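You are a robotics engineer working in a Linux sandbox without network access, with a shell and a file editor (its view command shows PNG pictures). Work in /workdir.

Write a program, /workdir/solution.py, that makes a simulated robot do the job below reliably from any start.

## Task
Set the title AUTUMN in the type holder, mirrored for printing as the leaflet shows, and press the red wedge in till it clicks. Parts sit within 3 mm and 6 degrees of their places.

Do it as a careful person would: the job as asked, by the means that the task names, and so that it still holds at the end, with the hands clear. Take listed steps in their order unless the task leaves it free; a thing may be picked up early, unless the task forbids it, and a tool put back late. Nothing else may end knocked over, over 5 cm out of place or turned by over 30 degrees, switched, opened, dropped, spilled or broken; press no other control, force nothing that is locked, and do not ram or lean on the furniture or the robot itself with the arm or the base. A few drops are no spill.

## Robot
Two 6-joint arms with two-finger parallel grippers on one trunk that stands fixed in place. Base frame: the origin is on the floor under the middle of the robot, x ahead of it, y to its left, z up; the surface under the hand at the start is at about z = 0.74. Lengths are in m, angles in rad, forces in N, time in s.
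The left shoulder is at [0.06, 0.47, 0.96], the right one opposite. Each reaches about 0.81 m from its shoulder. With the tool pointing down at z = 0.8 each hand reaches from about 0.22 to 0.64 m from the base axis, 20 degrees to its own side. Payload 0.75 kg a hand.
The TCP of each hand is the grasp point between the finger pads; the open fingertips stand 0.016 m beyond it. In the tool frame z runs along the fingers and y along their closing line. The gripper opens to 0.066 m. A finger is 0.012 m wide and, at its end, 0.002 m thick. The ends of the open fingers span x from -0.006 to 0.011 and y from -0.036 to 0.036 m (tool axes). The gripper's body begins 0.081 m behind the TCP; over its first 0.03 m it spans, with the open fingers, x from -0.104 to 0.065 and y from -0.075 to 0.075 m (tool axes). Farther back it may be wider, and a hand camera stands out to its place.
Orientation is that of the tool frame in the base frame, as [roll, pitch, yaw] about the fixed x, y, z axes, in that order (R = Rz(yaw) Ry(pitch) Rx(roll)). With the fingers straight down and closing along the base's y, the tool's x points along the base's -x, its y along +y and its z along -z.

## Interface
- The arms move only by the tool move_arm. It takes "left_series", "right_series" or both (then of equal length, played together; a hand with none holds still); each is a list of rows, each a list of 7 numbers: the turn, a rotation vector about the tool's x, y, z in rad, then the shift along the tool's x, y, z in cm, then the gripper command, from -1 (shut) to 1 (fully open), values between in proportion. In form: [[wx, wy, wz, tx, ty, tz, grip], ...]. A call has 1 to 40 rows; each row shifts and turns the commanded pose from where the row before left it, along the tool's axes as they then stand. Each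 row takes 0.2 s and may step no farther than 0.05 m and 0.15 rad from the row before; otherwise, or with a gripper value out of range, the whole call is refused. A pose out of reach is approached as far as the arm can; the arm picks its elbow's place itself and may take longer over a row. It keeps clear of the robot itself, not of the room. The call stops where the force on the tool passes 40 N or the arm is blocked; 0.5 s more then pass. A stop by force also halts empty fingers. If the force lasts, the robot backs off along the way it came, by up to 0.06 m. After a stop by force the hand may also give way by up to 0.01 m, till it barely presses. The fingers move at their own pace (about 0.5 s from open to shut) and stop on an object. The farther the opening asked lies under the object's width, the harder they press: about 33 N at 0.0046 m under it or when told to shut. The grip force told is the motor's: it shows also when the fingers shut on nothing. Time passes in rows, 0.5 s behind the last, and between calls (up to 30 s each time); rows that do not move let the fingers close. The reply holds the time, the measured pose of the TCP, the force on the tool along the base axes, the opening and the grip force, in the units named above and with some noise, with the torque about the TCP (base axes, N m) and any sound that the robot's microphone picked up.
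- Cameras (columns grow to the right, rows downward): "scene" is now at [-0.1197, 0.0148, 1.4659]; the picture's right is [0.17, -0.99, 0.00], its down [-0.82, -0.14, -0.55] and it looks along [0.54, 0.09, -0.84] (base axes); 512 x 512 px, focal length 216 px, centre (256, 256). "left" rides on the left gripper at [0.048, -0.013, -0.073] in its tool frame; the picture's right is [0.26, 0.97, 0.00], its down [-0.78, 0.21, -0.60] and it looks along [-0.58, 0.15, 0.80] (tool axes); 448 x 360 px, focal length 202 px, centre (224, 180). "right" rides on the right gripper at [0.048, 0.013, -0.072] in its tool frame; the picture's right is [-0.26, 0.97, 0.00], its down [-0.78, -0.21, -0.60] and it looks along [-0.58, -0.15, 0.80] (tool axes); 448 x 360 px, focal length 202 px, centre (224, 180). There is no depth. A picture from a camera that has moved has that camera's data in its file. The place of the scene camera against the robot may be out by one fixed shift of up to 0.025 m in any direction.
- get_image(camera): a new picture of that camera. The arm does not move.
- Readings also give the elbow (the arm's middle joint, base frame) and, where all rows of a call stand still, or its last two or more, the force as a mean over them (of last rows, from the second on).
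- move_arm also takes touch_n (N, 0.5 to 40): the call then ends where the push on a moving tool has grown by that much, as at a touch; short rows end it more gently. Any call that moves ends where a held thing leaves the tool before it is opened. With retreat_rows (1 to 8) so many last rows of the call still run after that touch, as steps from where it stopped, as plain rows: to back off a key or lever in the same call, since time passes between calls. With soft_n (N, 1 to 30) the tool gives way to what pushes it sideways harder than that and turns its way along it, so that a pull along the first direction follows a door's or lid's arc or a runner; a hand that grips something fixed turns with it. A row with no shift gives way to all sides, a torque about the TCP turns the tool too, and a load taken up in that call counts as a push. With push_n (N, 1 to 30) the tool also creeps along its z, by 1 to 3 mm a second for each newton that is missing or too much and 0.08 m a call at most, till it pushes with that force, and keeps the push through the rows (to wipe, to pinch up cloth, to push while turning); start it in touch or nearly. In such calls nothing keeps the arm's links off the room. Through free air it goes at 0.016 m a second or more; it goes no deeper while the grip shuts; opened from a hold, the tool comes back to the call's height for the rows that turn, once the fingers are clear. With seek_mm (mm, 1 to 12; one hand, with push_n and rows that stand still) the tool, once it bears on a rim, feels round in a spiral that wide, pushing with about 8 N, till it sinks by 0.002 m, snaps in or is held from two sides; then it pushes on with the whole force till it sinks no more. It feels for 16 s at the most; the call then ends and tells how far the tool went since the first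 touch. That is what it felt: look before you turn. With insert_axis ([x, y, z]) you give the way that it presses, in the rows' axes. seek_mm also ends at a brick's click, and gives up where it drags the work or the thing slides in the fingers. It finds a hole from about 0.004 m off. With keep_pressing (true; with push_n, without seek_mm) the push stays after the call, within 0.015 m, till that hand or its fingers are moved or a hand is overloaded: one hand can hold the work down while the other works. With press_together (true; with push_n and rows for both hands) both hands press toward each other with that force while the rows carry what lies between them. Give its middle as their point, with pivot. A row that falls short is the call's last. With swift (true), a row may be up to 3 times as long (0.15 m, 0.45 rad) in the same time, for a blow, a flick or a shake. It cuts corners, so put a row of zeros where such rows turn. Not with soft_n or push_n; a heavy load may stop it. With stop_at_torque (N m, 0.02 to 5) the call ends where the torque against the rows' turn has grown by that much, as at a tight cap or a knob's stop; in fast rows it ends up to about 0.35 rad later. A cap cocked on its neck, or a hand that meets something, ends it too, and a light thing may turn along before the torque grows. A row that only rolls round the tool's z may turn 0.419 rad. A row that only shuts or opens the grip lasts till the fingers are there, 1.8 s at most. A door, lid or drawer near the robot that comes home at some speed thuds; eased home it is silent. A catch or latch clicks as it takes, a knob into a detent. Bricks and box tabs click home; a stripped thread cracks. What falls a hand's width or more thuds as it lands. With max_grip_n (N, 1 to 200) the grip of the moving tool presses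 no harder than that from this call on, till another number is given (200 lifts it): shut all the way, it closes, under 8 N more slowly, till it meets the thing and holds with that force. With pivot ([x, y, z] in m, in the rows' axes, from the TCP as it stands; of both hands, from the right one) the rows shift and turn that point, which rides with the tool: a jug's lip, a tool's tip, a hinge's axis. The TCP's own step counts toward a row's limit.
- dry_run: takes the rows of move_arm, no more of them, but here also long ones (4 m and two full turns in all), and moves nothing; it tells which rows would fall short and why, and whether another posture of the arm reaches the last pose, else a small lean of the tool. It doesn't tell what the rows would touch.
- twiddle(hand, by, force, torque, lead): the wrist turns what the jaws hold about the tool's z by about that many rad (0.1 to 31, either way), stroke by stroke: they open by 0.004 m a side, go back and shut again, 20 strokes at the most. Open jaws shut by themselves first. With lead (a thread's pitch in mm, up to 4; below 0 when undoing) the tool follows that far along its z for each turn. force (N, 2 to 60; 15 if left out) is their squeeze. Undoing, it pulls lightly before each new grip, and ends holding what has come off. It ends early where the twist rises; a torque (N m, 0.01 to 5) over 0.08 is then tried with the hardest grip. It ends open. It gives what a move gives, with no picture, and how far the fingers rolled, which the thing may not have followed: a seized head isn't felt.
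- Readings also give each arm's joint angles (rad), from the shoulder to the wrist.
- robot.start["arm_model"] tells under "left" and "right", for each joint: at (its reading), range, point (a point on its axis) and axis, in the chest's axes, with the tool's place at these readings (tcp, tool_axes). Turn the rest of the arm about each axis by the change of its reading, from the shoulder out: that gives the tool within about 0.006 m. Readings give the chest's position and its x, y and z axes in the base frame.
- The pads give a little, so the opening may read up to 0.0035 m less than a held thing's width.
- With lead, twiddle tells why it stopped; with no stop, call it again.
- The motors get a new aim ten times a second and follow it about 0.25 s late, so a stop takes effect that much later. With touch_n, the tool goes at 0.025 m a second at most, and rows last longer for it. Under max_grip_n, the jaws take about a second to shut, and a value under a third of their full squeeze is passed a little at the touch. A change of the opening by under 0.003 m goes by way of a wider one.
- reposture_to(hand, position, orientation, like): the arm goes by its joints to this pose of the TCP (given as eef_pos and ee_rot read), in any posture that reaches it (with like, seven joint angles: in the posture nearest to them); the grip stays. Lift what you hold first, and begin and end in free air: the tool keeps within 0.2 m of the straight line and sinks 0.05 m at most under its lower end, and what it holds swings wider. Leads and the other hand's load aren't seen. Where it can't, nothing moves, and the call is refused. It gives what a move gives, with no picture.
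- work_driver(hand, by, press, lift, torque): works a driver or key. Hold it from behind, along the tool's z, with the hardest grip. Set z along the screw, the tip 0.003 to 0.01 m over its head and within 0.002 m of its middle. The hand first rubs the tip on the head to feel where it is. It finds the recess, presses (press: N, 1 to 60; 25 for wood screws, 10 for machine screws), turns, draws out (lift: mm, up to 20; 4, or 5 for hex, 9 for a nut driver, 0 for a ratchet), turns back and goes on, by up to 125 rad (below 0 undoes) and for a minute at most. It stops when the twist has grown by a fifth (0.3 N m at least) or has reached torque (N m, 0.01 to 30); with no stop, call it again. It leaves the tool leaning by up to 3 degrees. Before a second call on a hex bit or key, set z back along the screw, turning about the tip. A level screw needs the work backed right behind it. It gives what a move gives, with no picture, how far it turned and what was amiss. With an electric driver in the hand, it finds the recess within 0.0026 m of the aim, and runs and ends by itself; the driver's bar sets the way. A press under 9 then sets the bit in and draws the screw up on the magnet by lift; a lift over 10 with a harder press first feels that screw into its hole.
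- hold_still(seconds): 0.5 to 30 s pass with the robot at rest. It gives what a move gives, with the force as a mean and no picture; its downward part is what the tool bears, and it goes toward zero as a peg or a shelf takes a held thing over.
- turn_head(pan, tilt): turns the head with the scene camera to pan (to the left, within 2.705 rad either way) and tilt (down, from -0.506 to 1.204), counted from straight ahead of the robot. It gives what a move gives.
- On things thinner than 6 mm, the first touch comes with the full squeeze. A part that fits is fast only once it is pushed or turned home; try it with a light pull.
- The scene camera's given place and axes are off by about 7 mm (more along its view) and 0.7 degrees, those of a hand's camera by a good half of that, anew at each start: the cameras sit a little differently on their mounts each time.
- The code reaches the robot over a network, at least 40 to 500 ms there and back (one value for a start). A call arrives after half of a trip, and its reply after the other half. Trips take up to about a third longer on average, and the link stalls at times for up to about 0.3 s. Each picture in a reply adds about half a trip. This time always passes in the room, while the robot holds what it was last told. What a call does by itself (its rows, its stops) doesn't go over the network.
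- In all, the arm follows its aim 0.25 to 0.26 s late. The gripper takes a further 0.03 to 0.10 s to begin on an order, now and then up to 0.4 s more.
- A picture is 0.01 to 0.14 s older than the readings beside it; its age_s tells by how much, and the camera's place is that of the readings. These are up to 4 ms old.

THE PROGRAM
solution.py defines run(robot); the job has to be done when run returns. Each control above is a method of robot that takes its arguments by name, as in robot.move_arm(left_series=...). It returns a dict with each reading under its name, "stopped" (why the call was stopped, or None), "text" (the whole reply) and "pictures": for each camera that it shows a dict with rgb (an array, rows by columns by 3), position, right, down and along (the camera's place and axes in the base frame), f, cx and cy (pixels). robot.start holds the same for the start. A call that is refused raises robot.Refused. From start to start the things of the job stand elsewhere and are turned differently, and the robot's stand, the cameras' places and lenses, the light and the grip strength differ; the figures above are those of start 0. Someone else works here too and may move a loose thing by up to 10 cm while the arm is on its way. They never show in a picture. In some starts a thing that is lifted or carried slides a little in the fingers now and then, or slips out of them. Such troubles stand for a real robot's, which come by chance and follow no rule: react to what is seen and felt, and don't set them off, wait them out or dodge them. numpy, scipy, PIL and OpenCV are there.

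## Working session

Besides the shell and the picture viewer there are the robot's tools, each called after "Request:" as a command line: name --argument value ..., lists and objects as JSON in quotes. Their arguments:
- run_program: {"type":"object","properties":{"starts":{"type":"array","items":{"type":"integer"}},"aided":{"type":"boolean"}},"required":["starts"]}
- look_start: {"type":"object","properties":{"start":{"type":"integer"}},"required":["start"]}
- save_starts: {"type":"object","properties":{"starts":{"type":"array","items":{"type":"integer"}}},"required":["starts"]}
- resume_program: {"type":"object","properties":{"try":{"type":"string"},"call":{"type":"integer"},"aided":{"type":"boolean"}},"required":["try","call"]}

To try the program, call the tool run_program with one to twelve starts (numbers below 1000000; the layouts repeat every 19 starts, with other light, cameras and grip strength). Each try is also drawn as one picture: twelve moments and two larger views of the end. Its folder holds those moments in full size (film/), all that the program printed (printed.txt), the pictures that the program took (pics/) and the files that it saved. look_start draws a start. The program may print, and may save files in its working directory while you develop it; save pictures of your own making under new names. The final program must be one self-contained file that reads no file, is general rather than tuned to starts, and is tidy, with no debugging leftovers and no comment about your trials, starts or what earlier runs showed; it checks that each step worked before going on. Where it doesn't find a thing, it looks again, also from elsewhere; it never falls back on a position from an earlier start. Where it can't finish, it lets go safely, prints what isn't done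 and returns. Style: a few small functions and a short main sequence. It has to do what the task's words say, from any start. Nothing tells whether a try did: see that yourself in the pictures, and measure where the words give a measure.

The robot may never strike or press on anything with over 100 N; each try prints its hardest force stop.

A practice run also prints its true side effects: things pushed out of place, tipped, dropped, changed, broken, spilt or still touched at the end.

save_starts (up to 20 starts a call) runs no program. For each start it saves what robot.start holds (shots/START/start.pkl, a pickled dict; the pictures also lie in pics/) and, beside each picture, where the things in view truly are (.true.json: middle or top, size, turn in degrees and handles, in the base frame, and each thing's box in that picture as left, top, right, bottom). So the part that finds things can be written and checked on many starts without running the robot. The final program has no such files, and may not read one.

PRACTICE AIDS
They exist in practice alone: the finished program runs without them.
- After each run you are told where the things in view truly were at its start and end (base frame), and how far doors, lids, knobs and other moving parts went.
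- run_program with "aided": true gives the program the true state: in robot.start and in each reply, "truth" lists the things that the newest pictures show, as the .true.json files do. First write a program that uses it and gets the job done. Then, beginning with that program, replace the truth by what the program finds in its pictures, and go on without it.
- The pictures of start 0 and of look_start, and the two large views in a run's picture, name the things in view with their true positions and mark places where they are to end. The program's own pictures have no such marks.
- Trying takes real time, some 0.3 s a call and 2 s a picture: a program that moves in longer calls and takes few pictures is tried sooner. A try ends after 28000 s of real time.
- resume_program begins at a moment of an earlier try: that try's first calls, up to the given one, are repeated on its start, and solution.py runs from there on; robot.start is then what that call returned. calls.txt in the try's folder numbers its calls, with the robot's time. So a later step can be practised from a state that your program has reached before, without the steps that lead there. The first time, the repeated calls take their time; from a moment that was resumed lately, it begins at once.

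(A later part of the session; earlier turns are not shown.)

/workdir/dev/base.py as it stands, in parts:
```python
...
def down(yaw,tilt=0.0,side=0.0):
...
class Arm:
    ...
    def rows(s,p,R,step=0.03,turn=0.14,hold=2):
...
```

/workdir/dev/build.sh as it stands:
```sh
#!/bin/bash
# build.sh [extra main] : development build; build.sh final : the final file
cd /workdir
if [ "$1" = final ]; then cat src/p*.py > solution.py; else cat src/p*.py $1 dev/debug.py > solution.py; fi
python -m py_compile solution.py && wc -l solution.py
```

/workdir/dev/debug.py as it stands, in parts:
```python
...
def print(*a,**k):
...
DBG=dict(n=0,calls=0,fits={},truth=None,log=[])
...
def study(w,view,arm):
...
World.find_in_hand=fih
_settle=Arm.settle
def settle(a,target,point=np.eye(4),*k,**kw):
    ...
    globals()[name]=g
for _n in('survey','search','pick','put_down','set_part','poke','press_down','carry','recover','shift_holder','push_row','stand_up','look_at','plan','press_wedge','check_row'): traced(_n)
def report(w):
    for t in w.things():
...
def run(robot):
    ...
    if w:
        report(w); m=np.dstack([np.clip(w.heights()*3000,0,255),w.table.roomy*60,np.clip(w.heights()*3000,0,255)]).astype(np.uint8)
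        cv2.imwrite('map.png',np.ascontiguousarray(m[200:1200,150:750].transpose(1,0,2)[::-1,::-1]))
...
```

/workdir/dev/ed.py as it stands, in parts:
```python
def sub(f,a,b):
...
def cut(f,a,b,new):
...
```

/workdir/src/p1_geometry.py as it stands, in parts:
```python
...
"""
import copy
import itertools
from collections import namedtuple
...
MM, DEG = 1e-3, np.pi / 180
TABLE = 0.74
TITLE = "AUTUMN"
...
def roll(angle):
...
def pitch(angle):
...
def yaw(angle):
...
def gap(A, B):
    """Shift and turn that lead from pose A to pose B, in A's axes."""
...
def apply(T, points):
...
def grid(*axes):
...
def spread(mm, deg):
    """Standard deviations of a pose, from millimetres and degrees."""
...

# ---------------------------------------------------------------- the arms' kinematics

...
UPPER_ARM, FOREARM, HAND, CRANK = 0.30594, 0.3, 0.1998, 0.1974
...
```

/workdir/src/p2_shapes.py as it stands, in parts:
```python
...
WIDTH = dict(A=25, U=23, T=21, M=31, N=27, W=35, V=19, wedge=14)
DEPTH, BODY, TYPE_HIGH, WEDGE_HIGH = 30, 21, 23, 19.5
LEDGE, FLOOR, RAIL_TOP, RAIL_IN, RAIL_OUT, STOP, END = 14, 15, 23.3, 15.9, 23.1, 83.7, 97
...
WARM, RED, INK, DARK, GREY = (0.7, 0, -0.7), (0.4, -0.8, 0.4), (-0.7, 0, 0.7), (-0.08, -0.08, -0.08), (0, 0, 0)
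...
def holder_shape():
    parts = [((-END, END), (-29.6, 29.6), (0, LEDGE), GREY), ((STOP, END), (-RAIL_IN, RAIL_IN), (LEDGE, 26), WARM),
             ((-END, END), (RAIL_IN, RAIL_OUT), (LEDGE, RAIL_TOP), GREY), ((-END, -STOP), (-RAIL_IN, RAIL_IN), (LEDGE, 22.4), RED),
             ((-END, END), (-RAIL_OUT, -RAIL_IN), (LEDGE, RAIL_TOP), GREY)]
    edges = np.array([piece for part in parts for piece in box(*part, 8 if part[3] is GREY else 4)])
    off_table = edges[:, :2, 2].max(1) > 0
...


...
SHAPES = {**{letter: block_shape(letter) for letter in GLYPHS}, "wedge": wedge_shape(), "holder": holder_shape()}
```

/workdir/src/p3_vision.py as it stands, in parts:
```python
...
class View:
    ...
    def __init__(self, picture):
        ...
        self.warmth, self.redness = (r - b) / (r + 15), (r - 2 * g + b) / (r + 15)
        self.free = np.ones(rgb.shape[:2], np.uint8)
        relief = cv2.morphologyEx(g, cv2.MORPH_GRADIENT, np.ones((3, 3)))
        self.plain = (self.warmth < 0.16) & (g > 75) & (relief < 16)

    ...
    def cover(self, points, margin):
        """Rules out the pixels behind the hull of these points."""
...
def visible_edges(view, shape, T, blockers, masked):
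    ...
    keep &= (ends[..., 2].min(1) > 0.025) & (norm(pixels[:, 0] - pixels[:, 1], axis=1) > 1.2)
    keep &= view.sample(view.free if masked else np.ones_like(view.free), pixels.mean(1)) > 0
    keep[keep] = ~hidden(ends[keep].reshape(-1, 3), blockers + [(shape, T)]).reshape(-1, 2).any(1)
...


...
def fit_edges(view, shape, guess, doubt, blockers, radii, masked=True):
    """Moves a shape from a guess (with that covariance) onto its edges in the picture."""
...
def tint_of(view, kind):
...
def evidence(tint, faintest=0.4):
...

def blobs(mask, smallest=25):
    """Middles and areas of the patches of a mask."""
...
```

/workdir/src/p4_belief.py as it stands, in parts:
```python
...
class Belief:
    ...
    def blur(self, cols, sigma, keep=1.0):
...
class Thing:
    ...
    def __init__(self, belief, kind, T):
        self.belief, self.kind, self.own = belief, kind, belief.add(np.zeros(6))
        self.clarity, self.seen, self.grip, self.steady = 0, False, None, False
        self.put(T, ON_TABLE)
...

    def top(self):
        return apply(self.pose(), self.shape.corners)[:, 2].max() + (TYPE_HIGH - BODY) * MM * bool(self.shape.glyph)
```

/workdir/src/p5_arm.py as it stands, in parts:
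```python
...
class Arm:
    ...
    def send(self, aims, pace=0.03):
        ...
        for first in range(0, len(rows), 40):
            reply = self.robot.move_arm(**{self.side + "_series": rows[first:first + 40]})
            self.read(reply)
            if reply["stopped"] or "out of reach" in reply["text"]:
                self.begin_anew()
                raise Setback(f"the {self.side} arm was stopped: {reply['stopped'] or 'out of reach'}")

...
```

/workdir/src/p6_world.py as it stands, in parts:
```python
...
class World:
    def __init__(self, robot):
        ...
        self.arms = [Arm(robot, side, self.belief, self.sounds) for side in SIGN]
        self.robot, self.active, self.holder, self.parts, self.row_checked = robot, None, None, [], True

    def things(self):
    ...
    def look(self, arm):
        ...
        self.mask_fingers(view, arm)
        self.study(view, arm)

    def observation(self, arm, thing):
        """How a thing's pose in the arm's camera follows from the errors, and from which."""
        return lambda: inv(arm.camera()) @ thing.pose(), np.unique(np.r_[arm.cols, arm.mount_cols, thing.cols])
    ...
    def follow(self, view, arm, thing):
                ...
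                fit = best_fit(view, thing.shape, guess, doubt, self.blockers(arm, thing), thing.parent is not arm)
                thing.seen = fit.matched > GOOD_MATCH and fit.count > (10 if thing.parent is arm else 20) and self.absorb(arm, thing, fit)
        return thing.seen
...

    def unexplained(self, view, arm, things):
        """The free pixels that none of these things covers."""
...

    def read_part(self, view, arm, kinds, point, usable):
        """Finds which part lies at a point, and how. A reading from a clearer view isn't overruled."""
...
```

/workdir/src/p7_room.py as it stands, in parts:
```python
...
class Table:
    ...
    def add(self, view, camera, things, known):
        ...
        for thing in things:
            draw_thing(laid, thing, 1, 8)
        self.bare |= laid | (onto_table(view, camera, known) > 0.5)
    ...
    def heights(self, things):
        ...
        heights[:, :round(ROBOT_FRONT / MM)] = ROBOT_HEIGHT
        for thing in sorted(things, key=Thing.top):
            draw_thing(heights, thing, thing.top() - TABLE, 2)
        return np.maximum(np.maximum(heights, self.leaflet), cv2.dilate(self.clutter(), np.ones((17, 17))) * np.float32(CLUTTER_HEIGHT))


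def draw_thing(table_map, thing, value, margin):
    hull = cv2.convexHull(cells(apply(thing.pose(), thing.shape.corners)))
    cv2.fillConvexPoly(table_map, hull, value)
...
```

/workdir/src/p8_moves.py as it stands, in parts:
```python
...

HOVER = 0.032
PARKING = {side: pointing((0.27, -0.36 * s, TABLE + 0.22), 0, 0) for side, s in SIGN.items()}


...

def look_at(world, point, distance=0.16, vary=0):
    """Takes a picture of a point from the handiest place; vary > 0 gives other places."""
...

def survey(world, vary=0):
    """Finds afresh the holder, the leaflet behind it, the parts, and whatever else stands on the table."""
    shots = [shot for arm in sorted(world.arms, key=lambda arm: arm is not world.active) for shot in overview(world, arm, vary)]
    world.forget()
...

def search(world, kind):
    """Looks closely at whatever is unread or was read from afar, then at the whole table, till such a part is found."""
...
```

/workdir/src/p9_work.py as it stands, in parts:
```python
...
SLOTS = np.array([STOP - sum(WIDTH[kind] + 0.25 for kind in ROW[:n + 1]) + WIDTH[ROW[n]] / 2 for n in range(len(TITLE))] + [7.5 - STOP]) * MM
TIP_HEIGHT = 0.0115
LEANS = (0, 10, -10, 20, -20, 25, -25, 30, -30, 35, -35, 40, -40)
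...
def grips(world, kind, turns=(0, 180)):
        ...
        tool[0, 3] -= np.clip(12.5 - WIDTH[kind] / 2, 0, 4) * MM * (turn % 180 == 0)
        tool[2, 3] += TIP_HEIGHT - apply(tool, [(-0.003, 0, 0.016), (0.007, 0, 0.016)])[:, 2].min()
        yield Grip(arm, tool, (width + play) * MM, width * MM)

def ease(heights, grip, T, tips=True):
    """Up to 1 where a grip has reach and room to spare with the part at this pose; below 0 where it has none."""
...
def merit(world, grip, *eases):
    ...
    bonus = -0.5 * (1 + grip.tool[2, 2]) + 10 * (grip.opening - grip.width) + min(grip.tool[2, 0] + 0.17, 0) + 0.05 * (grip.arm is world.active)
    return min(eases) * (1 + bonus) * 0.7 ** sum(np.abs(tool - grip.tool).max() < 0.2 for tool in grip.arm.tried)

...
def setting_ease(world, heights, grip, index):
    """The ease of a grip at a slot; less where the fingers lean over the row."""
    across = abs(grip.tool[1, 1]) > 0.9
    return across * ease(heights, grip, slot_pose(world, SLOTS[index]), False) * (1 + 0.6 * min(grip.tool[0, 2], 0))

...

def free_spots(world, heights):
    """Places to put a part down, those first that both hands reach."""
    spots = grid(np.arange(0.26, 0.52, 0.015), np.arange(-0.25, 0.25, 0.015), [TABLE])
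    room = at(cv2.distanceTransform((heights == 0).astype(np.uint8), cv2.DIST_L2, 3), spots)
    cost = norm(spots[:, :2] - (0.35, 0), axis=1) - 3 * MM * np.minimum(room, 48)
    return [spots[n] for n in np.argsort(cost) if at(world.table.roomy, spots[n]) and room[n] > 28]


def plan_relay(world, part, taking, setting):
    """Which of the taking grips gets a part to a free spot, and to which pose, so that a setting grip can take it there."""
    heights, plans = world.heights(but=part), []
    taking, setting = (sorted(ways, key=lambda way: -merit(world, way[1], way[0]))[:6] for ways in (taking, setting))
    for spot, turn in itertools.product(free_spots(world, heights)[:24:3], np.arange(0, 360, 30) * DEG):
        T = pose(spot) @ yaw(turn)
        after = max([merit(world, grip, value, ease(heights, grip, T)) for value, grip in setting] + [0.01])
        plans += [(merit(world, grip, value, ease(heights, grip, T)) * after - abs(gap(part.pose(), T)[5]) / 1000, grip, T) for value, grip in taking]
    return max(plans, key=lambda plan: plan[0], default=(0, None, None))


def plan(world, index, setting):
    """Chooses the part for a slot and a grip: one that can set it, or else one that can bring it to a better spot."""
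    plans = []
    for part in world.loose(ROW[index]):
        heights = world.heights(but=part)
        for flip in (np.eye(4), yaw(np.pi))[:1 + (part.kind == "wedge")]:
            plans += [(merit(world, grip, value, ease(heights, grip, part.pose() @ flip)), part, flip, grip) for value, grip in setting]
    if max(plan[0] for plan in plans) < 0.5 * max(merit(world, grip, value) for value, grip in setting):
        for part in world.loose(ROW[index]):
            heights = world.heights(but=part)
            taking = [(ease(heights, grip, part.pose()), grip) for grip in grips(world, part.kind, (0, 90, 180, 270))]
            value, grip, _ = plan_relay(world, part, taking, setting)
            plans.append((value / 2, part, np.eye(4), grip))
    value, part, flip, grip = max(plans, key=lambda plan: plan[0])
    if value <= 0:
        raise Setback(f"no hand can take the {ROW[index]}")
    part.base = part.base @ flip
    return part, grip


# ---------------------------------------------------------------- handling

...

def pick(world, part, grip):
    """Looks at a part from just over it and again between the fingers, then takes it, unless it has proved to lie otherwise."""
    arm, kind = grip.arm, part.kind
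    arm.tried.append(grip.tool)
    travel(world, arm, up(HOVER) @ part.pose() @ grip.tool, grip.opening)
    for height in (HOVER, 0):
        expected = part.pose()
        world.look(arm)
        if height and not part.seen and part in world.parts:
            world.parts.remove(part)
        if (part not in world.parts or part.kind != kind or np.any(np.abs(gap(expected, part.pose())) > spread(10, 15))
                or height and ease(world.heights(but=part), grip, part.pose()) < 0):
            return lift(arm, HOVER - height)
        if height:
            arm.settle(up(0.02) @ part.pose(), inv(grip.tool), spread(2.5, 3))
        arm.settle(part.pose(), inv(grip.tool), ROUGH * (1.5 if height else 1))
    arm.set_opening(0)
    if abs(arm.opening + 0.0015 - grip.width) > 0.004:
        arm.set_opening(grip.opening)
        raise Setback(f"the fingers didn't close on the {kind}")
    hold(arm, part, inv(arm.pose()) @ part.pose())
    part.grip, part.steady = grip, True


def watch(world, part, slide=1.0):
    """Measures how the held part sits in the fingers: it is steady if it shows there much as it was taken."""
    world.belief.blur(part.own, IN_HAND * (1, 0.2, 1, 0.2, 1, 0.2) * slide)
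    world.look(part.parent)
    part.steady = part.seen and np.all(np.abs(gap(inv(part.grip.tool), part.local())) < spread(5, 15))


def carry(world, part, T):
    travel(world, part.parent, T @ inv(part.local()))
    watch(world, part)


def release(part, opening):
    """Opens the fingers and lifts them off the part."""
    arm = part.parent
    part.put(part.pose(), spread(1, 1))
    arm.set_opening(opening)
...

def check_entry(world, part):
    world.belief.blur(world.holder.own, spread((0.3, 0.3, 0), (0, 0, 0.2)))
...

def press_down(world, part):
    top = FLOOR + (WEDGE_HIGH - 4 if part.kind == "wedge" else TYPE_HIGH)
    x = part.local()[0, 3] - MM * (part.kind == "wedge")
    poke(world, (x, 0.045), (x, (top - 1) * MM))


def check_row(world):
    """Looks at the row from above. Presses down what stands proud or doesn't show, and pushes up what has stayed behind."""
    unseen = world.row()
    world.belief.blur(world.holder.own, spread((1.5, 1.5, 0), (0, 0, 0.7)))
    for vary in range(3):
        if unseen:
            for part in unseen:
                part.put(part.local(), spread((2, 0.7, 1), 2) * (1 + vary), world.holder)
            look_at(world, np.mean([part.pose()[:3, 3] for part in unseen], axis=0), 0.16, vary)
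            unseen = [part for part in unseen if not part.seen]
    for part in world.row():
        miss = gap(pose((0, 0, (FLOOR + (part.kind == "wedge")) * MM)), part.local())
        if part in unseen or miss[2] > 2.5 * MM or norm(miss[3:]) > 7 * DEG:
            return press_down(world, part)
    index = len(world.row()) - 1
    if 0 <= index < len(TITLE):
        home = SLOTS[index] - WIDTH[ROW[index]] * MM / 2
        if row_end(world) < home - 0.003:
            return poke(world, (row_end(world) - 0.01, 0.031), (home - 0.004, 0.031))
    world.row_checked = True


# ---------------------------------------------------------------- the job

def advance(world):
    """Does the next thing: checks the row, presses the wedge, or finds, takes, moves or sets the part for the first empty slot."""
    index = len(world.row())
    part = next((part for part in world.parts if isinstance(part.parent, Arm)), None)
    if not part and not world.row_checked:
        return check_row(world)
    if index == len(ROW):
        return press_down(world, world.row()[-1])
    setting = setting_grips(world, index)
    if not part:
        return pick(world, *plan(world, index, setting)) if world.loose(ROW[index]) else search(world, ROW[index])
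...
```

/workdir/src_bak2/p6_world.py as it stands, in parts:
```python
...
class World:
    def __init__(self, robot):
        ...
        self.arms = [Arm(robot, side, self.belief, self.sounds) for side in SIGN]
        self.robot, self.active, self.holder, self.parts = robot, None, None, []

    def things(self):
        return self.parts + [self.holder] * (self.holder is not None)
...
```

```bash
cd /workdir && n=$(grep -B400 -m1 "press_down" runs/019_start147768/trace.txt | grep "  look" | tail -1 | awk '{print $2}'); grep -n "heard" runs/019_*/trace.txt | cut -c1-120; python dev/tr.py 019_start147768 $((n-5)) $((n+3)) | cut -c1-200; n=$(grep -B400 -m1 "press_down" runs/019_start9/trace.txt | grep "  look" | tail -1 | awk '{print $2}'); echo; python dev/tr.py 019_start9 $((n+1)) $((n+5)) | grep -v "TRUE\|settle" | cut -c1-280
```

```text
runs/019_start1022/trace.txt:452:!! call 329 ['heard: snap']
runs/019_start147768/trace.txt:465:!! call 342 ['heard: snap']
runs/019_start147768/trace.txt:470:!! call 345 ['heard: pop']
runs/019_start147768/trace.txt:495:!! call 361 ['heard: snap']
runs/019_start18998/trace.txt:477:!! call 352 ['heard: snap']
runs/019_start3/trace.txt:423:!! call 309 ['heard: snap']
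runs/019_start380001/trace.txt:344:!! call 249 ['heard: snap']
runs/019_start4025/trace.txt:427:!! call 317 ['heard: thud', 'stopped in row 18 (left hand): the held thing left the too
runs/019_start4025/trace.txt:431:!! call 318 ['heard: thud']
runs/019_start57037/trace.txt:858:!! call 593 ['heard: snap']
runs/019_start767678/trace.txt:447:!! call 329 ['heard: snap']
runs/019_start9/trace.txt:470:!! call 339 ['heard: snap']
  look 70 call 323 l  N+0.91/74 V+1.00/33 wedge+0.95/32 M+0.93/49 holder+1.00/57 jump [0.0 -0.0 -0.0 0.0 -0.1 0.0] | held in holder [-75.0 -0.9 42.9 -0.0 0.7 0.0] in hand [-0.3 -0.0 -0.4 0.1 -0.7 -0.1
        TRUE  A(70 0 15 y0 t0) U(2 0 15 y0 t0) T(24 0 15 y0 t0) U(46 -0 15 y0 t0) M(-25 -0 15 y0 t0) N(-54 0 15 y0 t0) w(-75 -1 41 y-180 t0)
    settle 6 FAIL from [0.2 -0.9 15.6 -0.0 0.7 0.0] to [-0.5 -0.8 0.7 -0.7 1.2 -0.3] F [-7.8  5.   1.5]
  look 71 call 330 l  N+0.82/74 wedge+1.00/31 M+0.91/40 holder+1.00/54 jump [0.1 0.1 0.1 -0.1 -0.0 0.0] | held in holder [-75.7 -1.1 27.8 -0.8 1.8 -0.3] in hand [-0.4 -0.0 -0.3 0.1 -1.2 -0.0]
        TRUE  A(70 0 15 y0 t0) U(2 0 15 y0 t0) T(24 0 15 y0 t0) U(46 -0 15 y0 t0) M(-25 -0 15 y0 t0) N(-54 0 15 y0 t0) w(-75 -1 27 y-180 t1)
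    settle 6 FAIL from [-0.5 -1.1 2.5 -0.8 1.8 -0.3] to [-0.7 -1.2 0.4 -1.2 1.9 0.3] F [-11.1   7.    1.3]
    settle 2  from [-0.7 -1.2 6.4 -1.2 1.9 0.3] to [0.7 0.4 0.1 -0.9 1.8 -0.2] F [-10.4   7.4   3.2]
  look 72 call 339 l  N+0.97/72 wedge+1.00/17 M+0.87/40 holder+1.00/53 jump [0.1 -0.1 0.1 -0.0 0.0 -0.0] | held in holder [-74.3 0.5 19.4 -0.9 2.0 -0.2] in hand [-0.3 0.0 -0.3 0.0 -1.4 0.0]
        TRUE  A(70 0 15 y0 t0) U(2 0 15 y0 t0) T(24 0 15 y0 t0) U(46 -0 15 y0 t0) M(-25 -0 15 y0 t0) N(-54 0 15 y0 t0) w(-74 1 18 y-180 t1)
!! call 342 ['heard: snap']
    settle 5 FAIL from [1.9 0.5 2.4 -0.9 2.0 -0.2] to [0.5 -1.0 -1.8 0.1 0.2 -0.3] F [10.2 -8.2 -7.5]
!! call 345 ['heard: pop']
> check_row call 347
> look_at call 347
  look 73 call 349 l  N+1.00/68 V+0.93/62 M+0.96/78 T+1.00/53 U+1.00/64 holder+0.95/121 jump [0.1 -0.3 -0.0 0.1 0.1 0.1]
        TRUE  A(70 1 15 y0 t0) U(2 0 15 y0 t0) T(24 0 15 y0 t0) U(46 1 15 y0 t0) M(-25 -0 15 y0 t0) N(-54 0 15 y0 t0) w(-76 -0 14 y-180 t0)
> look_at call 349
  look 74 call 351 l  W+1.00/93 U+0.97/55 A+0.91/57 N+0.85/66 V+1.00/62 M+1.00/77 T+1.00/60 U+0.84/64 holder+0.92/119 jump [0.6 -0.1 -0.2 -0.2 0.0 -0.1]
        TRUE  A(70 1 15 y0 t0) U(2 0 15 y0 t0) T(24 0 15 y0 t0) U(46 1 15 y0 t0) M(-25 -0 15 y0 t0) N(-54 0 15 y0 t0) w(-76 -0 14 y-180 t0)
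> look_at call 351
  look 75 call 353 l  N+1.00/66 M+1.00/22 holder+0.91/65 jump [-0.2 -0.1 -0.0 -0.1 -0.0 -0.0]
        TRUE  A(70 1 15 y0 t0) U(2 0 15 y0 t0) T(24 0 15 y0 t0) U(46 1 15 y0 t0) M(-25 -0 15 y0 t0) N(-54 0 15 y0 t0) w(-76 -0 14 y-180 t0)
> press_down call 353  wedge
> poke call 353  [-76.997  45.   ] [-76.997  29.5  ]
  look 76 call 355 l  N+1.00/64 wedge+1.00/27 M+0.97/60 T+1.00/46 U+0.87/54 holder+0.81/114 jump [-0.4 -0.3 0.3 -0.0 -0.1 -0.1]
        TRUE  A(70 1 15 y0 t0) U(2 0 15 y0 t0) T(24 0 15 y0 t0) U(46 1 15 y0 t0) M(-25 -0 15 y0 t0) N(-54 0 15 y0 t0) w(-76 -0 14 y-180 t0)
    settle 1  from [-0.2 1.8 18.3 0.2 0.0 0.2] to [0.9 0.4 0.3 0.2 0.2 -0.1] F [-2.6  1.   3.4]
    settle 0  from [0.9 0.4 0.3 0.2 0.2 -0.1] to [0.9 0.4 0.3 0.2 0.2 -0.1] F [-2.6  1.   3.4]
    settle 1 FAIL from [0.9 0.4 3.0 0.2 0.2 -0.1] to [0.2 -2.6 -3.7 -0.2 0.2 -0.1] F [-2.7  1.6  1.5]
    settle 1 FAIL from [0.2 -2.6 3.0 -0.2 0.2 -0.1] to [-0.7 0.7 2.5 0.6 0.3 -0.2] F [ 3.2 -2.7  2.3]
    settle 1 FAIL from [-0.7 0.7 3.0 0.6 0.3 -0.2] to [0.6 0.5 -0.1 0.6 -0.2 0.1] F [-4.7  2.4  3.1]
!! call 361 ['heard: snap']
    settle 1 FAIL from [0.6 0.5 3.0 0.6 -0.2 0.1] to [0.6 0.5 1.7 0.8 -0.5 -0.1] F [ 9.5 -7.   8.3]
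  row False A[70.4 0.4 14.3 1.0 1.3 -0.5] U[47.8 0.5 14.7 0.6 -4.1 -0.3] T[24.9 0.1 14.7 -0.4 -1.0 -0.2] U[2.6 0.0 15.2 0.4 -2.2 -0.2] M[-25.0 0.0 14.5 0.2 1.0 -0.2] N[-53.2 0.5 14.8 0.5 -1.8 -0.2] w[
> check_row call 363
> look_at call 363
  look 77 call 365 l  W+0.95/51 N+1.00/74 V+0.98/62 wedge+1.00/22 M+0.98/79 T+1.00/52 U+1.00/56 holder+0.98/121 jump [0.4 -0.1 -0.3 -0.1 0.2 -0.1]
        TRUE  A(70 1 15 y0 t0) U(2 0 15 y0 t0) T(24 0 15 y0 t0) U(46 1 15 y0 t0) M(-25 -0 15 y0 t0) N(-54 0 15 y0 t0) w(-76 -0 14 y-180 t0)
> look_at call 365
  look 78 call 368 r  U+1.00/55 A+0.84/66 V+0.96/62 T+0.94/21 holder+0.78/96 jump [-0.2 0.7 0.3 0.0 -0.2 0.2]
        TRUE  A(70 1 15 y0 t0) U(2 0 15 y0 t0) T(24 0 15 y0 t0) U(46 1 15 y0 t0) M(-25 -0 15 y0 t0) N(-54 0 15 y0 t0) w(-76 -0 14 y-180 t0)
  row True A[71.1 0.4 14.4 -0.1 2.2 0.5] U[48.7 0.6 15.2 0.6 -2.4 -0.3] T[25.4 0.4 14.3 0.1 -0.3 0.4] U[3.3 0.1 15.1 0.4 -2.9 0.2] M[-24.2 0.1 14.8 0.5 0.2 0.1] N[-52.9 0.5 15.1 0.7 -1.9 -0.3] w[-76.9
   W [ 0.372 -0.02   0.74 ] yaw -85.5 clar 1160
   U [0.519 0.001 0.755] yaw -90.6 clar 1400 in holder [48.7 0.6 15.2 0.6 -2.4 -0.3]
   A [ 0.519 -0.022  0.754] yaw -89.8 clar 1400 in holder [71.1 0.4 14.4 -0.1 2.2 0.5]
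   N [0.52  0.102 0.755] yaw -90.6 clar 1400 in holder [-52.9 0.5 15.1 0.7 -1.9 -0.3]
   V [0.427 0.043 0.74 ] yaw -94.6 clar 1249
   wedge [0.52  0.126 0.754] yaw -91.4 clar 1400 in holder [-76.9 0.4 14.1 1.5 3.5 -1.1]
   M [0.519 0.074 0.755] yaw -90.2 clar 1269 in holder [-24.2 0.1 14.8 0.5 0.2 0.1]
   T [0.519 0.024 0.754] yaw -89.9 clar 1113 in holder [25.4 0.4 14.3 0.1 -0.3 0.4]
   U [0.519 0.046 0.755] yaw -90.2 clar 1400 in holder [3.3 0.1 15.1 0.4 -2.9 0.2]
   holder [0.519 0.049 0.74 ] yaw -90.3 clar 0
  left joints [-1.   0.1 -0.7  2.1  2.1  0.5] base [-6.5 -3.4 3.0 -0.1 0.3 0.0] tool [1.3 -0.0 0.5 0.0 0.0 -0.0] mount [-0.5 0.6 3.0 -0.3 -0.0 -0.3]
  right joints [ 0.4  0.6 -0.8 -0.1 -1.2 -1.7] base [-7.8 -8.4 3.8 -0.0 0.1 0.0] tool [2.2 0.2 -0.2 0.0 0.1 -0.0] mount [-0.8 -0.4 3.0 0.4 0.0 0.1]
latched True row AUTUMNw done: calls 369 looks 79 real 533s

  look 74 call 332 l  N+0.98/60 M+0.96/61 U+0.96/55 wedge+0.96/30 T+1.00/38 holder+0.88/120 jump [-0.7 0.1 -0.0 0.0 0.2 0.0]
!! call 339 ['heard: snap']
> check_row call 341
> look_at call 341
  look 75 call 343 l  W+0.94/55 N+1.00/72 V+0.97/39 M+0.96/78 U+1.00/64 T+1.00/53 holder+0.89/108 jump [-0.2 -0.2 0.1 -0.0 -0.0 0.1]
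> look_at call 343
  look 76 call 346 l  W+1.00/32 N+0.92/21 U+0.97/55 A+0.88/54 M+0.92/58 U+0.89/54 T+0.90/51 holder+0.81/136 jump [-0.1 0.7 -0.4 -0.0 -0.1 -0.0]
> look_at call 346
  look 77 call 349 l  N+1.00/66 V+0.89/62 M+0.94/28 holder+0.93/56 jump [-0.5 -0.4 -0.0 -0.0 -0.0 0.2]
> press_down call 349  wedge
> poke call 349  [-77.171  45.   ] [-77.171  29.5  ]
  look 78 call 351 l  W+0.96/86 N+0.83/51 U+0.86/45 A+0.87/45 V+1.00/62 M+0.95/50 U+0.85/53 wedge+1.00/28 T+1.00/38 holder+0.76/150 jump [-0.2 -0.3 0.2 0.2 -0.1 0.1]
  row False A[70.8 -0.1 14.7 -1.4 -0.6 -0.2] U[46.1 0.7 14.7 0.1 -0.0 0.2] T[24.7 0.4 14.5 -0.5 -0.2 0.8] U[1.9 0.4 14.8 0.2 0.1 0.2] M[-24.5 -0.2 14.6 -0.7 -0.0 0.4] N[-53.2 0.3 14.8 -0.5 -1.6 0.2] w[-75.2 0.0 15.0 -0.8 -2.3 1.6]
> check_row call 370
> look_at call 370
```

```bash
cd /workdir && cp -r src src_bak3 && cat dev/ed.py && cat > /tmp/e1.py <<'E'
exec(open('dev/ed.py').read())
# ---- vision: unlit edges of a held part don't count
sub('p3','''        self.free = np.ones(rgb.shape[:2], np.uint8)
''','''        self.free, self.lit = np.ones(rgb.shape[:2], np.uint8), cv2.dilate(r, np.ones((5, 5))) > 30
''')
sub('p3','view.free if masked else np.ones_like(view.free)','view.free if masked else view.lit')
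sub('p3','''def blobs(mask''','''def read_any_way(view, shape, point, blockers):
    """Fits a part that may lie on any face, flat or tilted, about a point (a level pose). The more edges it matches, the better."""
    def best(guesses, count):
        fits = [fit_edges(view, shape, T, np.diag(spread(6, 10) ** 2), blockers, (5, 3, 2, 2)) for T in guesses]
        return sorted(fits, key=lambda fit: fit.count * (0.7 - fit.matched))[:count]

    middle = pose(shape.corners.mean(0))
    tilts = [np.eye(4)] + [turn(angle * DEG) for turn in (roll, pitch) for angle in (-20, 20)]
    rough = best([point @ yaw(angle * DEG) @ tilt @ face @ inv(middle) for angle in range(0, 180, 15) for tilt in tilts for face in FACES[:3]], 4)
    return best([fit.pose @ middle @ turn @ inv(middle) for fit in rough for turn in QUARTER_TURNS], 1)[0]


def blobs(mask''')
sub('p1','''# ---------------------------------------------------------------- the arms' kin''','''FACES = [np.eye(4), roll(np.pi / 2), pitch(np.pi / 2), roll(-np.pi / 2), pitch(-np.pi / 2)]    # upright, and on each side
QUARTER_TURNS = [pose(turn=turn) for turn in Rotation.create_group("O").as_rotvec()]


# ---------------------------------------------------------------- the arms' kin''')
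# ---- things
sub('p4','''self.clarity, self.seen, self.grip, self.steady = 0, False, None, False''','''self.clarity, self.seen, self.presses = 0, False, 0
        self.grip, self.steady, self.taken_from = None, False, None''')
cut('p4','    def top(self):',None,'''    def solids(self):
        """The corners of each of its boxes, the letter included."""
        letter = (TYPE_HIGH - BODY) * MM * bool(self.shape.glyph)
        return [apply(self.pose(), grid(x, y, z + (0, letter))) for x, y, z in self.shape.solids]

    def is_stray(self):
        """Whether it lies otherwise than upright on the table."""
        return self.pose()[2, 2] < 0.98 or self.pose()[2, 3] > TABLE + 0.005


''')
sub('p7','draw_thing(laid, thing, 1, 8)','draw_hull(laid, apply(thing.pose(), thing.shape.corners), 1, 8)')
sub('p7','''        for thing in sorted(things, key=Thing.top):
            draw_thing(heights, thing, thing.top() - TABLE, 2)
''','''        for corners in sorted((corners for thing in things for corners in thing.solids()), key=lambda corners: corners[:, 2].max()):
            draw_hull(heights, corners, corners[:, 2].max() - TABLE, 2)
''')
sub('p7','''def draw_thing(table_map, thing, value, margin):
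    hull = cv2.convexHull(cells(apply(thing.pose(), thing.shape.corners)))''','''def draw_hull(table_map, points, value, margin):
    hull = cv2.convexHull(cells(points))''')
sub('p5','''            reply = self.robot.move_arm(**{self.side + "_series": rows[first:first + 40]})
''','''            try:
                reply = self.robot.move_arm(**{self.side + "_series": rows[first:first + 40]})
            except self.robot.Refused as refusal:
                raise Setback(f"a move was refused: {refusal}")
''')
E
python /tmp/e1.py; tail -20 src/p4*.py
```

```text
def sub(f,a,b):
    f='/workdir/src/'+[x for x in __import__('os').listdir('/workdir/src') if x.startswith(f)][0] if f[0]=='p' else f
    s=open(f).read(); assert s.count(a)>=1,(f,a); open(f,'w').write(s.replace(a,b))
def cut(f,a,b,new):
    f='/workdir/src/'+[x for x in __import__('os').listdir('/workdir/src') if x.startswith(f)][0] if f[0]=='p' else f
    s=open(f).read(); i=s.index(a); j=s.index(b,i) if b else len(s); open(f,'w').write(s[:i]+new+s[j:])

    def local(self):
        error = self.belief.x[self.own]
        T = pose(turn=error[3:]) @ self.base
        T[:3, 3] = self.base[:3, 3] + error[:3]
        return T

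    def pose(self):
        return self.parent.pose() @ self.local() if self.parent else self.local()

    def solids(self):
        """The corners of each of its boxes, the letter included."""
        letter = (TYPE_HIGH - BODY) * MM * bool(self.shape.glyph)
        return [apply(self.pose(), grid(x, y, z + (0, letter))) for x, y, z in self.shape.solids]

    def is_stray(self):
        """Whether it lies otherwise than upright on the table."""
        return self.pose()[2, 2] < 0.98 or self.pose()[2, 3] > TABLE + 0.005
```

```bash
cd /workdir && cat > /tmp/e2.py <<'E'
exec(open('dev/ed.py').read())
# ---- world
sub('p6','''        self.robot, self.active, self.holder, self.parts, self.row_checked = robot, None, None, [], True
''','''        self.robot, self.active, self.holder, self.parts = robot, None, None, []
        self.row_checked, self.setbacks, self.last_place = True, 0, None
''')
sub('p6','''        self.study(view, arm)

    def observation''','''        self.study(view, arm)
        return view

    def observation''')
sub('p6','fit.count > (10 if thing.parent is arm else 20)','fit.count > (12 if thing.parent else 20)')
cut('p6','    def unexplained(','    def read_part','''    def unexplained(self, view, arm, things, points=()):
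        """The free pixels that none of these things, and none of these sets of points, covers."""
        free, view.free = view.free, view.free.copy()
        for thing in things:
            view.cover(apply(inv(arm.camera()) @ thing.pose(), thing.shape.corners), 2 if thing.seen or self.expected(arm, thing)[2] else 25)
        for corners in points:
            view.cover(apply(inv(arm.camera()), corners), 2)
        usable, view.free = view.free, free
        return usable

    def patches(self, view, arm, kind, usable):
        """The patches of a part's colour and about its size: their middles in the picture and over the table."""
        for middle, area in blobs((evidence(tint_of(view, kind)) > 0) * usable):
            point = self.on_level(view, arm, middle, 0.014)
            if point is not None:
                depth = apply(inv(arm.camera()), point)
                if 200 < area * depth[2] ** 3 / norm(depth) / (MM * view.focal) ** 2 < 2400:
                    yield middle, point

    def find_parts(self, view, arm, kinds, farthest=0.7):
        """Reads the patches of these parts' colour that no known thing accounts for."""
        known = [thing for thing in self.things() if thing.parent or thing is self.holder
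                 or thing.seen and thing.clarity > 0.75 * clarity(view, inv(arm.camera()) @ thing.pose())]
        usable = self.unexplained(view, arm, known)
        for _, point in self.patches(view, arm, kinds[0], usable):
            if point[0] < farthest:
                self.read_part(view, arm, kinds, np.r_[point[:2], TABLE], usable)

    def read_strays(self, view, arm, kind, place):
        """Reads the patches near a place as a part that has fallen over or lies on the holder: gives scores and poses."""
        heights, shape = self.heights(), SHAPES[kind]
        for middle, point in self.patches(view, arm, kind, self.unexplained(view, arm, self.parts, self.holder.solids()[-2:])):
            point = self.on_level(view, arm, middle, 0.013 + min(at(heights, point), 0.023))
            if point is not None and norm(point[:2] - place[:2]) < 0.1:
                fit = read_any_way(view, shape, inv(arm.camera()) @ pose(point), self.blockers(arm))
                corners = apply(arm.camera() @ fit.pose, shape.corners)
                if fit.matched > 0.8 and fit.count > 20 and -0.005 < corners[:, 2].min() - TABLE < at(heights, corners).max() + 0.005:
                    yield fit.count * (fit.matched - 0.7), arm.camera() @ fit.pose

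''')
sub('p2','''    parts = [((-END, END), (-29.6, 29.6), (0, LEDGE), GREY), ((STOP, END), (-RAIL_IN, RAIL_IN), (LEDGE, 26), WARM),
             ((-END, END), (RAIL_IN, RAIL_OUT), (LEDGE, RAIL_TOP), GREY), ((-END, -STOP), (-RAIL_IN, RAIL_IN), (LEDGE, 22.4), RED),
             ((-END, END), (-RAIL_OUT, -RAIL_IN), (LEDGE, RAIL_TOP), GREY)]
''','''    """A base, two rails, the brass stop and the red end."""
    parts = [((-END, END), (-29.6, 29.6), (0, LEDGE), GREY),
             ((-END, END), (RAIL_IN, RAIL_OUT), (LEDGE, RAIL_TOP), GREY), ((-END, END), (-RAIL_OUT, -RAIL_IN), (LEDGE, RAIL_TOP), GREY),
             ((STOP, END), (-RAIL_IN, RAIL_IN), (LEDGE, 26), WARM), ((-END, -STOP), (-RAIL_IN, RAIL_IN), (LEDGE, 22.4), RED)]
''')
# ---- looking
cut('p8','def look_at(','Shot = ','''def look_at(world, point, vary=0, side=None):
    """Takes a picture of a point from above, from the handiest place (vary > 0 gives others), or aslant from a given side."""
    heights, choices = world.heights(), []
    turns, leans, aim = (range(0, 360, 30), (0, 15, 30), STEEP) if side is None else ((side - 25, side, side + 25), (0, -10), SLANT)
    for arm, turn, lean in itertools.product(world.arms, turns, leans):
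        T = pointing((0, 0, 0), turn * DEG, lean * DEG)
        T[:3, 3] = np.r_[point[:2], TABLE] - apply(T @ arm.mount(), aim)
        overhang = apply(T, (0, 0, -HAND))[0] - point[0]
        if arm.reserve(T) > 0.05 and clearance(heights, T, hand_points(0.066)) > 0.025 and (overhang < 0 or side is not None):
            choices.append((norm(arm.angles(T) - arm.q) + 2 * (arm is not world.active), arm, T))
    if choices:
        _, arm, T = sorted(choices, key=lambda choice: choice[0])[4 * vary % len(choices)]
        travel(world, arm, T, 0.066)
        return world.look(arm)


''')
sub('p8','HOVER = 0.032\n','HOVER = 0.032\nSTEEP, SLANT = (0, -0.064, 0.147), (0, -0.015, 0.165)    # where a camera has the point that it looks at\n')
sub('p8','def survey(world, vary=0):','def survey(world):')
sub('p8','overview(world, arm, vary)]','overview(world, arm, world.setbacks % 3)]')
cut('p8','def search(',None,'''def find_stray(world, view, kind, place):
    """If a picture shows a part that has fallen, looks at it from all sides to learn which way up it lies."""
    readings = list(world.read_strays(view, world.active, kind, place))
    if readings:
        place = apply(max(readings, key=lambda reading: reading[0])[1], SHAPES[kind].corners.mean(0))
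        for side in (0, 90, 180, 270):
            if view := look_at(world, place, side=side):
                readings += world.read_strays(view, world.active, kind, place)
        part = Thing(world.belief, kind, np.eye(4))
        part.put(max(readings, key=lambda reading: reading[0])[1], spread(3, 4))
        if all(norm(other.pose()[:2, 3] - place[:2]) > 0.02 for other in world.loose()):
            part.clarity = CLEAR
            world.parts.append(part)


def search(world, kind):
    """Looks closely where a part was last, and at whatever is unread or was read from afar, till one more such part is found."""
    places = [] if world.last_place is None else [world.last_place, world.holder.pose()[:3, 3]]
    places += [MAP_CORNER + middle * MM for middle, area in blobs(world.table.clutter()) if area < 2500]
    places += [part.pose()[:2, 3] for part in sorted(world.loose(), key=lambda part: part.clarity) if part.clarity < 1000]
    known = len(world.loose(kind))
    for place in places:
        view = look_at(world, place, world.setbacks)
        if view and len(world.loose(kind)) <= known:
            find_stray(world, view, kind, place)
        if len(world.loose(kind)) > known:
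            return
    raise Setback(f"the {kind} isn't to be seen")


''')
# ---- plans
sub('p9','def ease(','''def stray_grips(world, kind):
    """The ways to hold a part from any side, also over an edge, as is needed to turn it over."""
    middle, size = SHAPES[kind].corners.mean(0), np.ptp(SHAPES[kind].corners, axis=0)
    for arm, turn, lean in itertools.product(world.arms, QUARTER_TURNS, (0, 22, 45, 68)):
        tool = turn @ pitch(lean * DEG)
        tool[:3, 3] = middle - 0.24 * size * tool[:3, 2] - apply(tool, PAD)
        width = abs(size @ tool[:3, 1])
        yield Grip(arm, tool, width + 0.012, width)


def ease(''')
sub('p9','min(eases) * (1 + bonus) *','min(eases) * np.exp(bonus) *')
sub('p9','''    across = abs(grip.tool[1, 1]) > 0.9
    return across * ease''','''    fitting = abs(grip.tool[1, 1]) > 0.9 and apply(grip.tool, TIPS)[:, 2].min() > TIP_HEIGHT - 0.001
    return fitting * ease''')
sub('p9','apply(tool, [(-0.003, 0, 0.016), (0.007, 0, 0.016)])','apply(tool, TIPS)')
sub('p9','TIP_HEIGHT = 0.0115','TIPS, TIP_HEIGHT = [(-0.003, 0, 0.016), (0.007, 0, 0.016)], 0.0115')
cut('p9','def free_spots(','# ---------------------------------------------------------------- handling','''def free_spots(world, heights):
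    """Places to put a part down, apart from each other; those first that both hands reach."""
    spots, chosen = grid(np.arange(0.26, 0.52, 0.015), np.arange(-0.25, 0.25, 0.015), [TABLE]), []
    room = at(cv2.distanceTransform((heights == 0).astype(np.uint8), cv2.DIST_L2, 3), spots)
    for n in np.argsort(norm(spots[:, :2] - (0.35, 0), axis=1) - 3 * MM * np.minimum(room, 48)):
        if at(world.table.roomy, spots[n]) and room[n] > 28 and all(norm(spots[n] - spot) > 0.025 for spot in chosen):
            chosen.append(spots[n])
    return chosen[:20]


def best_grips(world, ways):
    return sorted((way for way in ways if way[0] > 0), key=lambda way: -merit(world, way[1], way[0]))[:6]


def plan_relay(world, part, taking, setting):
    """Which of the taking grips gets a part to a free spot, and to which pose, so that a setting grip can take it there.
    A part that can't be stood upright is laid on a side. Gives the plan's merit too, which is zero if there is none."""
    heights, plans = world.heights(but=part), [(0, None, None)]
    spots, setting = free_spots(world, heights), best_grips(world, setting)
    for face in FACES:
        lying = up(-apply(face, part.shape.corners)[:, 2].min()) @ face
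        ways = best_grips(world, [(value, grip) for value, grip in taking if (face @ grip.tool)[2, 2] < -0.6])
        for spot, turn in itertools.product(spots if ways else [], np.arange(0, 360, 30) * DEG):
            T = pose(spot) @ yaw(turn) @ lying
            after = max([merit(world, grip, value, ease(heights, grip, T)) for value, grip in setting if face is FACES[0]] + [0.01])
            effort = norm(gap(part.pose(), T) * (0.5, 0.5, 0.5, 0.01, 0.01, 0.01))
            plans += [(merit(world, grip, value, ease(heights, grip, T)) * after * np.exp(-effort), grip, T) for value, grip in ways]
        if max(plan[0] for plan in plans) > 0:
            break
    return max(plans, key=lambda plan: plan[0])


def plan(world, kind, setting):
    """Chooses a part and a grip: one that can set it, or else one that can bring it to a better spot. Strays come first."""
    parts, plans = [part for part in world.loose(kind) if part.is_stray()] or world.loose(kind), []
    for part in parts:
        heights = world.heights(but=part)
        for flip in (np.eye(4), yaw(np.pi))[:1 + (kind == "wedge")]:
            plans += [(merit(world, grip, value, ease(heights, grip, part.pose() @ flip)), part, flip, grip) for value, grip in setting]
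    if max(plan[0] for plan in plans) < 0.5 * max(merit(world, grip, value) for value, grip in setting):
        for part in parts:
            heights, ways = world.heights(but=part), stray_grips(world, kind) if part.is_stray() else grips(world, kind, (0, 90, 180, 270))
            value, grip, _ = plan_relay(world, part, [(ease(heights, grip, part.pose()), grip) for grip in ways], setting)
            plans.append((value / 2, part, np.eye(4), grip))
    value, part, flip, grip = max(plans, key=lambda plan: plan[0])
    if value <= 0:
        raise Setback(f"no hand can take the {kind}")
    part.base = part.base @ flip
    return part, grip


''')
cut('p9','def pick(','def check_entry','''def pick(world, part, grip):
    """Looks at a part from just over it and again between the fingers, then takes it, unless it has proved to lie otherwise."""
    arm, kind, world.last_place = grip.arm, part.kind, part.pose()[:3, 3]
    arm.tried.append(grip.tool)
    travel(world, arm, up(HOVER) @ part.pose() @ grip.tool, grip.opening)
    for height in (HOVER, 0):
        expected = part.pose()
        world.look(arm)
        if part not in world.parts or height and not part.seen:
            raise Setback(f"the {kind} isn't where it was")
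        if (part.kind != kind or np.any(np.abs(gap(expected, part.pose())) > spread(10, 15))
                or height and ease(world.heights(but=part), grip, part.pose()) < 0):
            return lift(arm, HOVER - height)
        if height:
            arm.settle(up(0.02) @ part.pose(), inv(grip.tool), spread(2.5, 3))
        arm.settle(part.pose(), inv(grip.tool), ROUGH * (1.5 if height else 1))
    arm.set_opening(0)
    if abs(arm.opening + 0.0015 - grip.width) > 0.004:
        arm.set_opening(grip.opening)
        raise Setback(f"the fingers didn't close on the {kind}")
    part.grip, part.steady, part.taken_from = grip, True, part.pose()
    hold(arm, part, inv(arm.pose()) @ part.pose())


def watch(world, part, slide=1.0):
    """Measures how the held part sits in the fingers: it is steady if it shows there, neither turned nor slid aside."""
    world.belief.blur(part.own, IN_HAND * (1, 0.2, 1, 0.2, 1, 0.2) * slide)
    world.look(part.parent)
    part.steady = part.seen and np.all(np.abs(gap(inv(part.grip.tool), part.local())) < spread((5, 5, 9), 15))


def carry(world, part, T):
    travel(world, part.parent, T @ inv(part.local()))
    watch(world, part)


def release(part, opening):
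    """Opens the fingers and lifts them off the part."""
    arm = part.parent
    part.put(part.pose(), spread(1, 1))
    arm.set_opening(opening)
    lift(arm)


def put_down(world, part, setting=()):
    """Puts the held part on a free spot, from where one of the setting grips can take it; failing that, back where it was."""
    arm, grip = part.parent, part.grip._replace(tool=inv(part.local()))
    value, _, spot = plan_relay(world, part, [(1, grip)], setting)
    spot = spot if value else part.taken_from
    carry(world, part, up(HOVER + 0.004) @ spot)
    if value and ease(world.heights(), grip, spot) < 0:
        return
    level = part.local() @ inv(spot) @ pose(spot[:3, 3])
    arm.settle(up(0.007) @ pose(spot[:3, 3]), level, spread(3, 1.5))
    arm.settle(pose(spot[:3, 3]), level, spread((3, 3, 1), (1.5, 1.5, 3)), 3)
    release(part, grip.opening)
    part.put(spot, spread((3, 3, 0.1), (0.1, 0.1, 4)))


''')
cut('p9','def press_down(',None,'''def press_down(world, part):
    """Presses on a block's face, or on the wedge till it clicks."""
    x, top = (SLOTS[-1] - MM, WEDGE_HIGH - 4) if part.kind == "wedge" else (part.local()[0, 3], TYPE_HIGH)
    poke(world, (x, 0.045), (x, (FLOOR + top - 1) * MM))


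def look_at_row(world):
    """Measures the row from above, from up to three places. Gives the parts that don't show."""
    unseen = world.row()
    world.belief.blur(world.holder.own, spread((1.5, 1.5, 0), (0, 0, 0.7)))
    for vary in range(3):
        for part in unseen:
            if part.kind == "wedge":
                part.put(pose((SLOTS[-1], 0, FLOOR * MM)), spread((1, 0.7, 1.5), 2), world.holder)
            else:
                part.put(part.local(), spread((2, 0.7, 1), 2) * (1 + vary), world.holder)
        if unseen and look_at(world, np.mean([part.pose()[:3, 3] for part in unseen], axis=0), vary):
            unseen = [part for part in unseen if not part.seen]
    return unseen


def check_row(world):
    """Presses down what stands proud or doesn't show, and pushes up what has stayed behind.
    If pressing doesn't seat the last part, it no longer counts as set."""
    unseen, row = look_at_row(world), world.row()
    for part in row[:len(TITLE) if world.latched() else None]:
        miss = gap(pose((0, 0, (FLOOR + (part.kind == "wedge")) * MM)), part.local())
        if part in unseen or miss[2] > 2.5 * MM or norm(miss[3:]) > 7 * DEG:
            if part.presses >= 2 and part is row[-1]:
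                part.presses = 0
                return part.put(part.pose(), spread(3, 4))
            part.presses += 1
            return press_down(world, part)
    if 0 < len(row) <= len(TITLE):
        home = SLOTS[len(row) - 1] - WIDTH[row[-1].kind] * MM / 2
        if row_end(world) < home - 0.003:
            return poke(world, (row_end(world) - 0.01, 0.031), (home - 0.004, 0.031))
    world.row_checked = True


# ---------------------------------------------------------------- the job

def advance(world):
    """Does the next thing: checks the row, presses the wedge, or finds, takes, moves or sets the part for the first empty slot."""
    index, held = len(world.row()), world.held(world.active)
    if not held and not world.row_checked:
        return check_row(world)
    if index == len(ROW):
        return press_down(world, world.row()[-1])
    kind, setting = ROW[index], setting_grips(world, index)
    if not held and len(world.loose(kind)) < ROW[index:].count(kind):
        return search(world, kind)
    if not held:
        return pick(world, *plan(world, kind, setting))
    if held[0].steady and setting_ease(world, world.heights(), held[0].grip, index) > 0.4 * max(value for value, _ in setting):
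        return set_part(world, held[0], index)
    put_down(world, held[0], setting)


def recover(world):
    """Lifts the hand. A part that has left its fingers is forgotten, and one that is loose in them is put down."""
    arm, world.row_checked = world.active, False
    for part in world.held(arm):
        if arm.opening < part.grip.width - 0.006:
            world.last_place = part.pose()[:3, 3]
            world.parts.remove(part)
    lift(arm)
    for part in world.held(arm):
        if not part.steady:
            put_down(world, part)


def is_done(world):
    return len(world.row()) == len(ROW) and world.latched() and world.row_checked


def work(world):
    """Goes on till the job is done or has long been stuck. After a setback it looks over the whole table anew."""
    furthest, stuck, fresh = 0, 0, False
    while not is_done(world) and stuck < 70:
        try:
            if not fresh:
                if world.setbacks:
                    recover(world)
                survey(world)
                for part in world.held(world.active):
                    part.steady = False
            fresh = True
            advance(world)
        except Setback as trouble:
            print(f"Setback: {trouble}.")
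            fresh, world.setbacks, stuck = False, world.setbacks + 1, stuck + 4
        stuck += 1
        if len(world.row()) > furthest:
            furthest, stuck = len(world.row()), 0
            for arm in world.arms:
                arm.tried.clear()


def withdraw(world):
    """Puts down what is still held, opens the fingers and takes the hands clear."""
    for arm in world.arms:
        for part in world.held(arm):
            with contextlib.suppress(Setback):
                put_down(world, part)
    for arm in world.arms:
        with contextlib.suppress(Setback):
            park(world, arm)


def report(world):
    missing = ROW[len(world.row()):]
    if is_done(world):
        print(f"{TITLE} is set and the wedge has clicked in.")
    elif missing:
        print(f"Not done: still to be set: {', '.join(missing)}; the wedge isn't pressed in.")
    else:
        print("Not done: " + ("the row doesn't show as seated." if world.latched() else "the wedge hasn't clicked in."))


def run(robot):
    world = World(robot)
    work(world)
    withdraw(world)
    report(world)
''')
sub('p1','import copy\n','import contextlib\nimport copy\n')
s=open('dev/debug.py').read()
s=s.replace('def report(w):','def dreport(w):').replace('        report(w); m=','        dreport(w); m=').replace("'shift_holder','push_row','stand_up',","'find_stray','withdraw',")
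s=s.replace("_settle=Arm.settle","""_rs=World.read_strays
def rs(w,view,arm,kind,place):
    t0=time.time(); out=list(_rs(w,view,arm,kind,place))
    print('  strays look',DBG['n']-1,kind,'%.1fs'%(time.time()-t0),*['(%.1f at %s up %s)'%(s,T[:3,3],T[2,:3].round(2)) for s,T in out]); return out
World.read_strays=rs
_settle=Arm.settle""")
open('dev/debug.py','w').write(s)
E
python /tmp/e2.py; dev/build.sh; grep -n "look_at(\|survey(" src/*.py
```

```text
1605 solution.py
src/p8_moves.py:49:def look_at(world, point, vary=0, side=None):
src/p8_moves.py:91:def survey(world):
src/p8_moves.py:112:            if view := look_at(world, place, side=side):
src/p8_moves.py:128:        view = look_at(world, place, world.setbacks)
src/p9_work.py:266:        if unseen and look_at(world, np.mean([part.pose()[:3, 3] for part in unseen], axis=0), vary):
src/p9_work.py:334:                survey(world)
```

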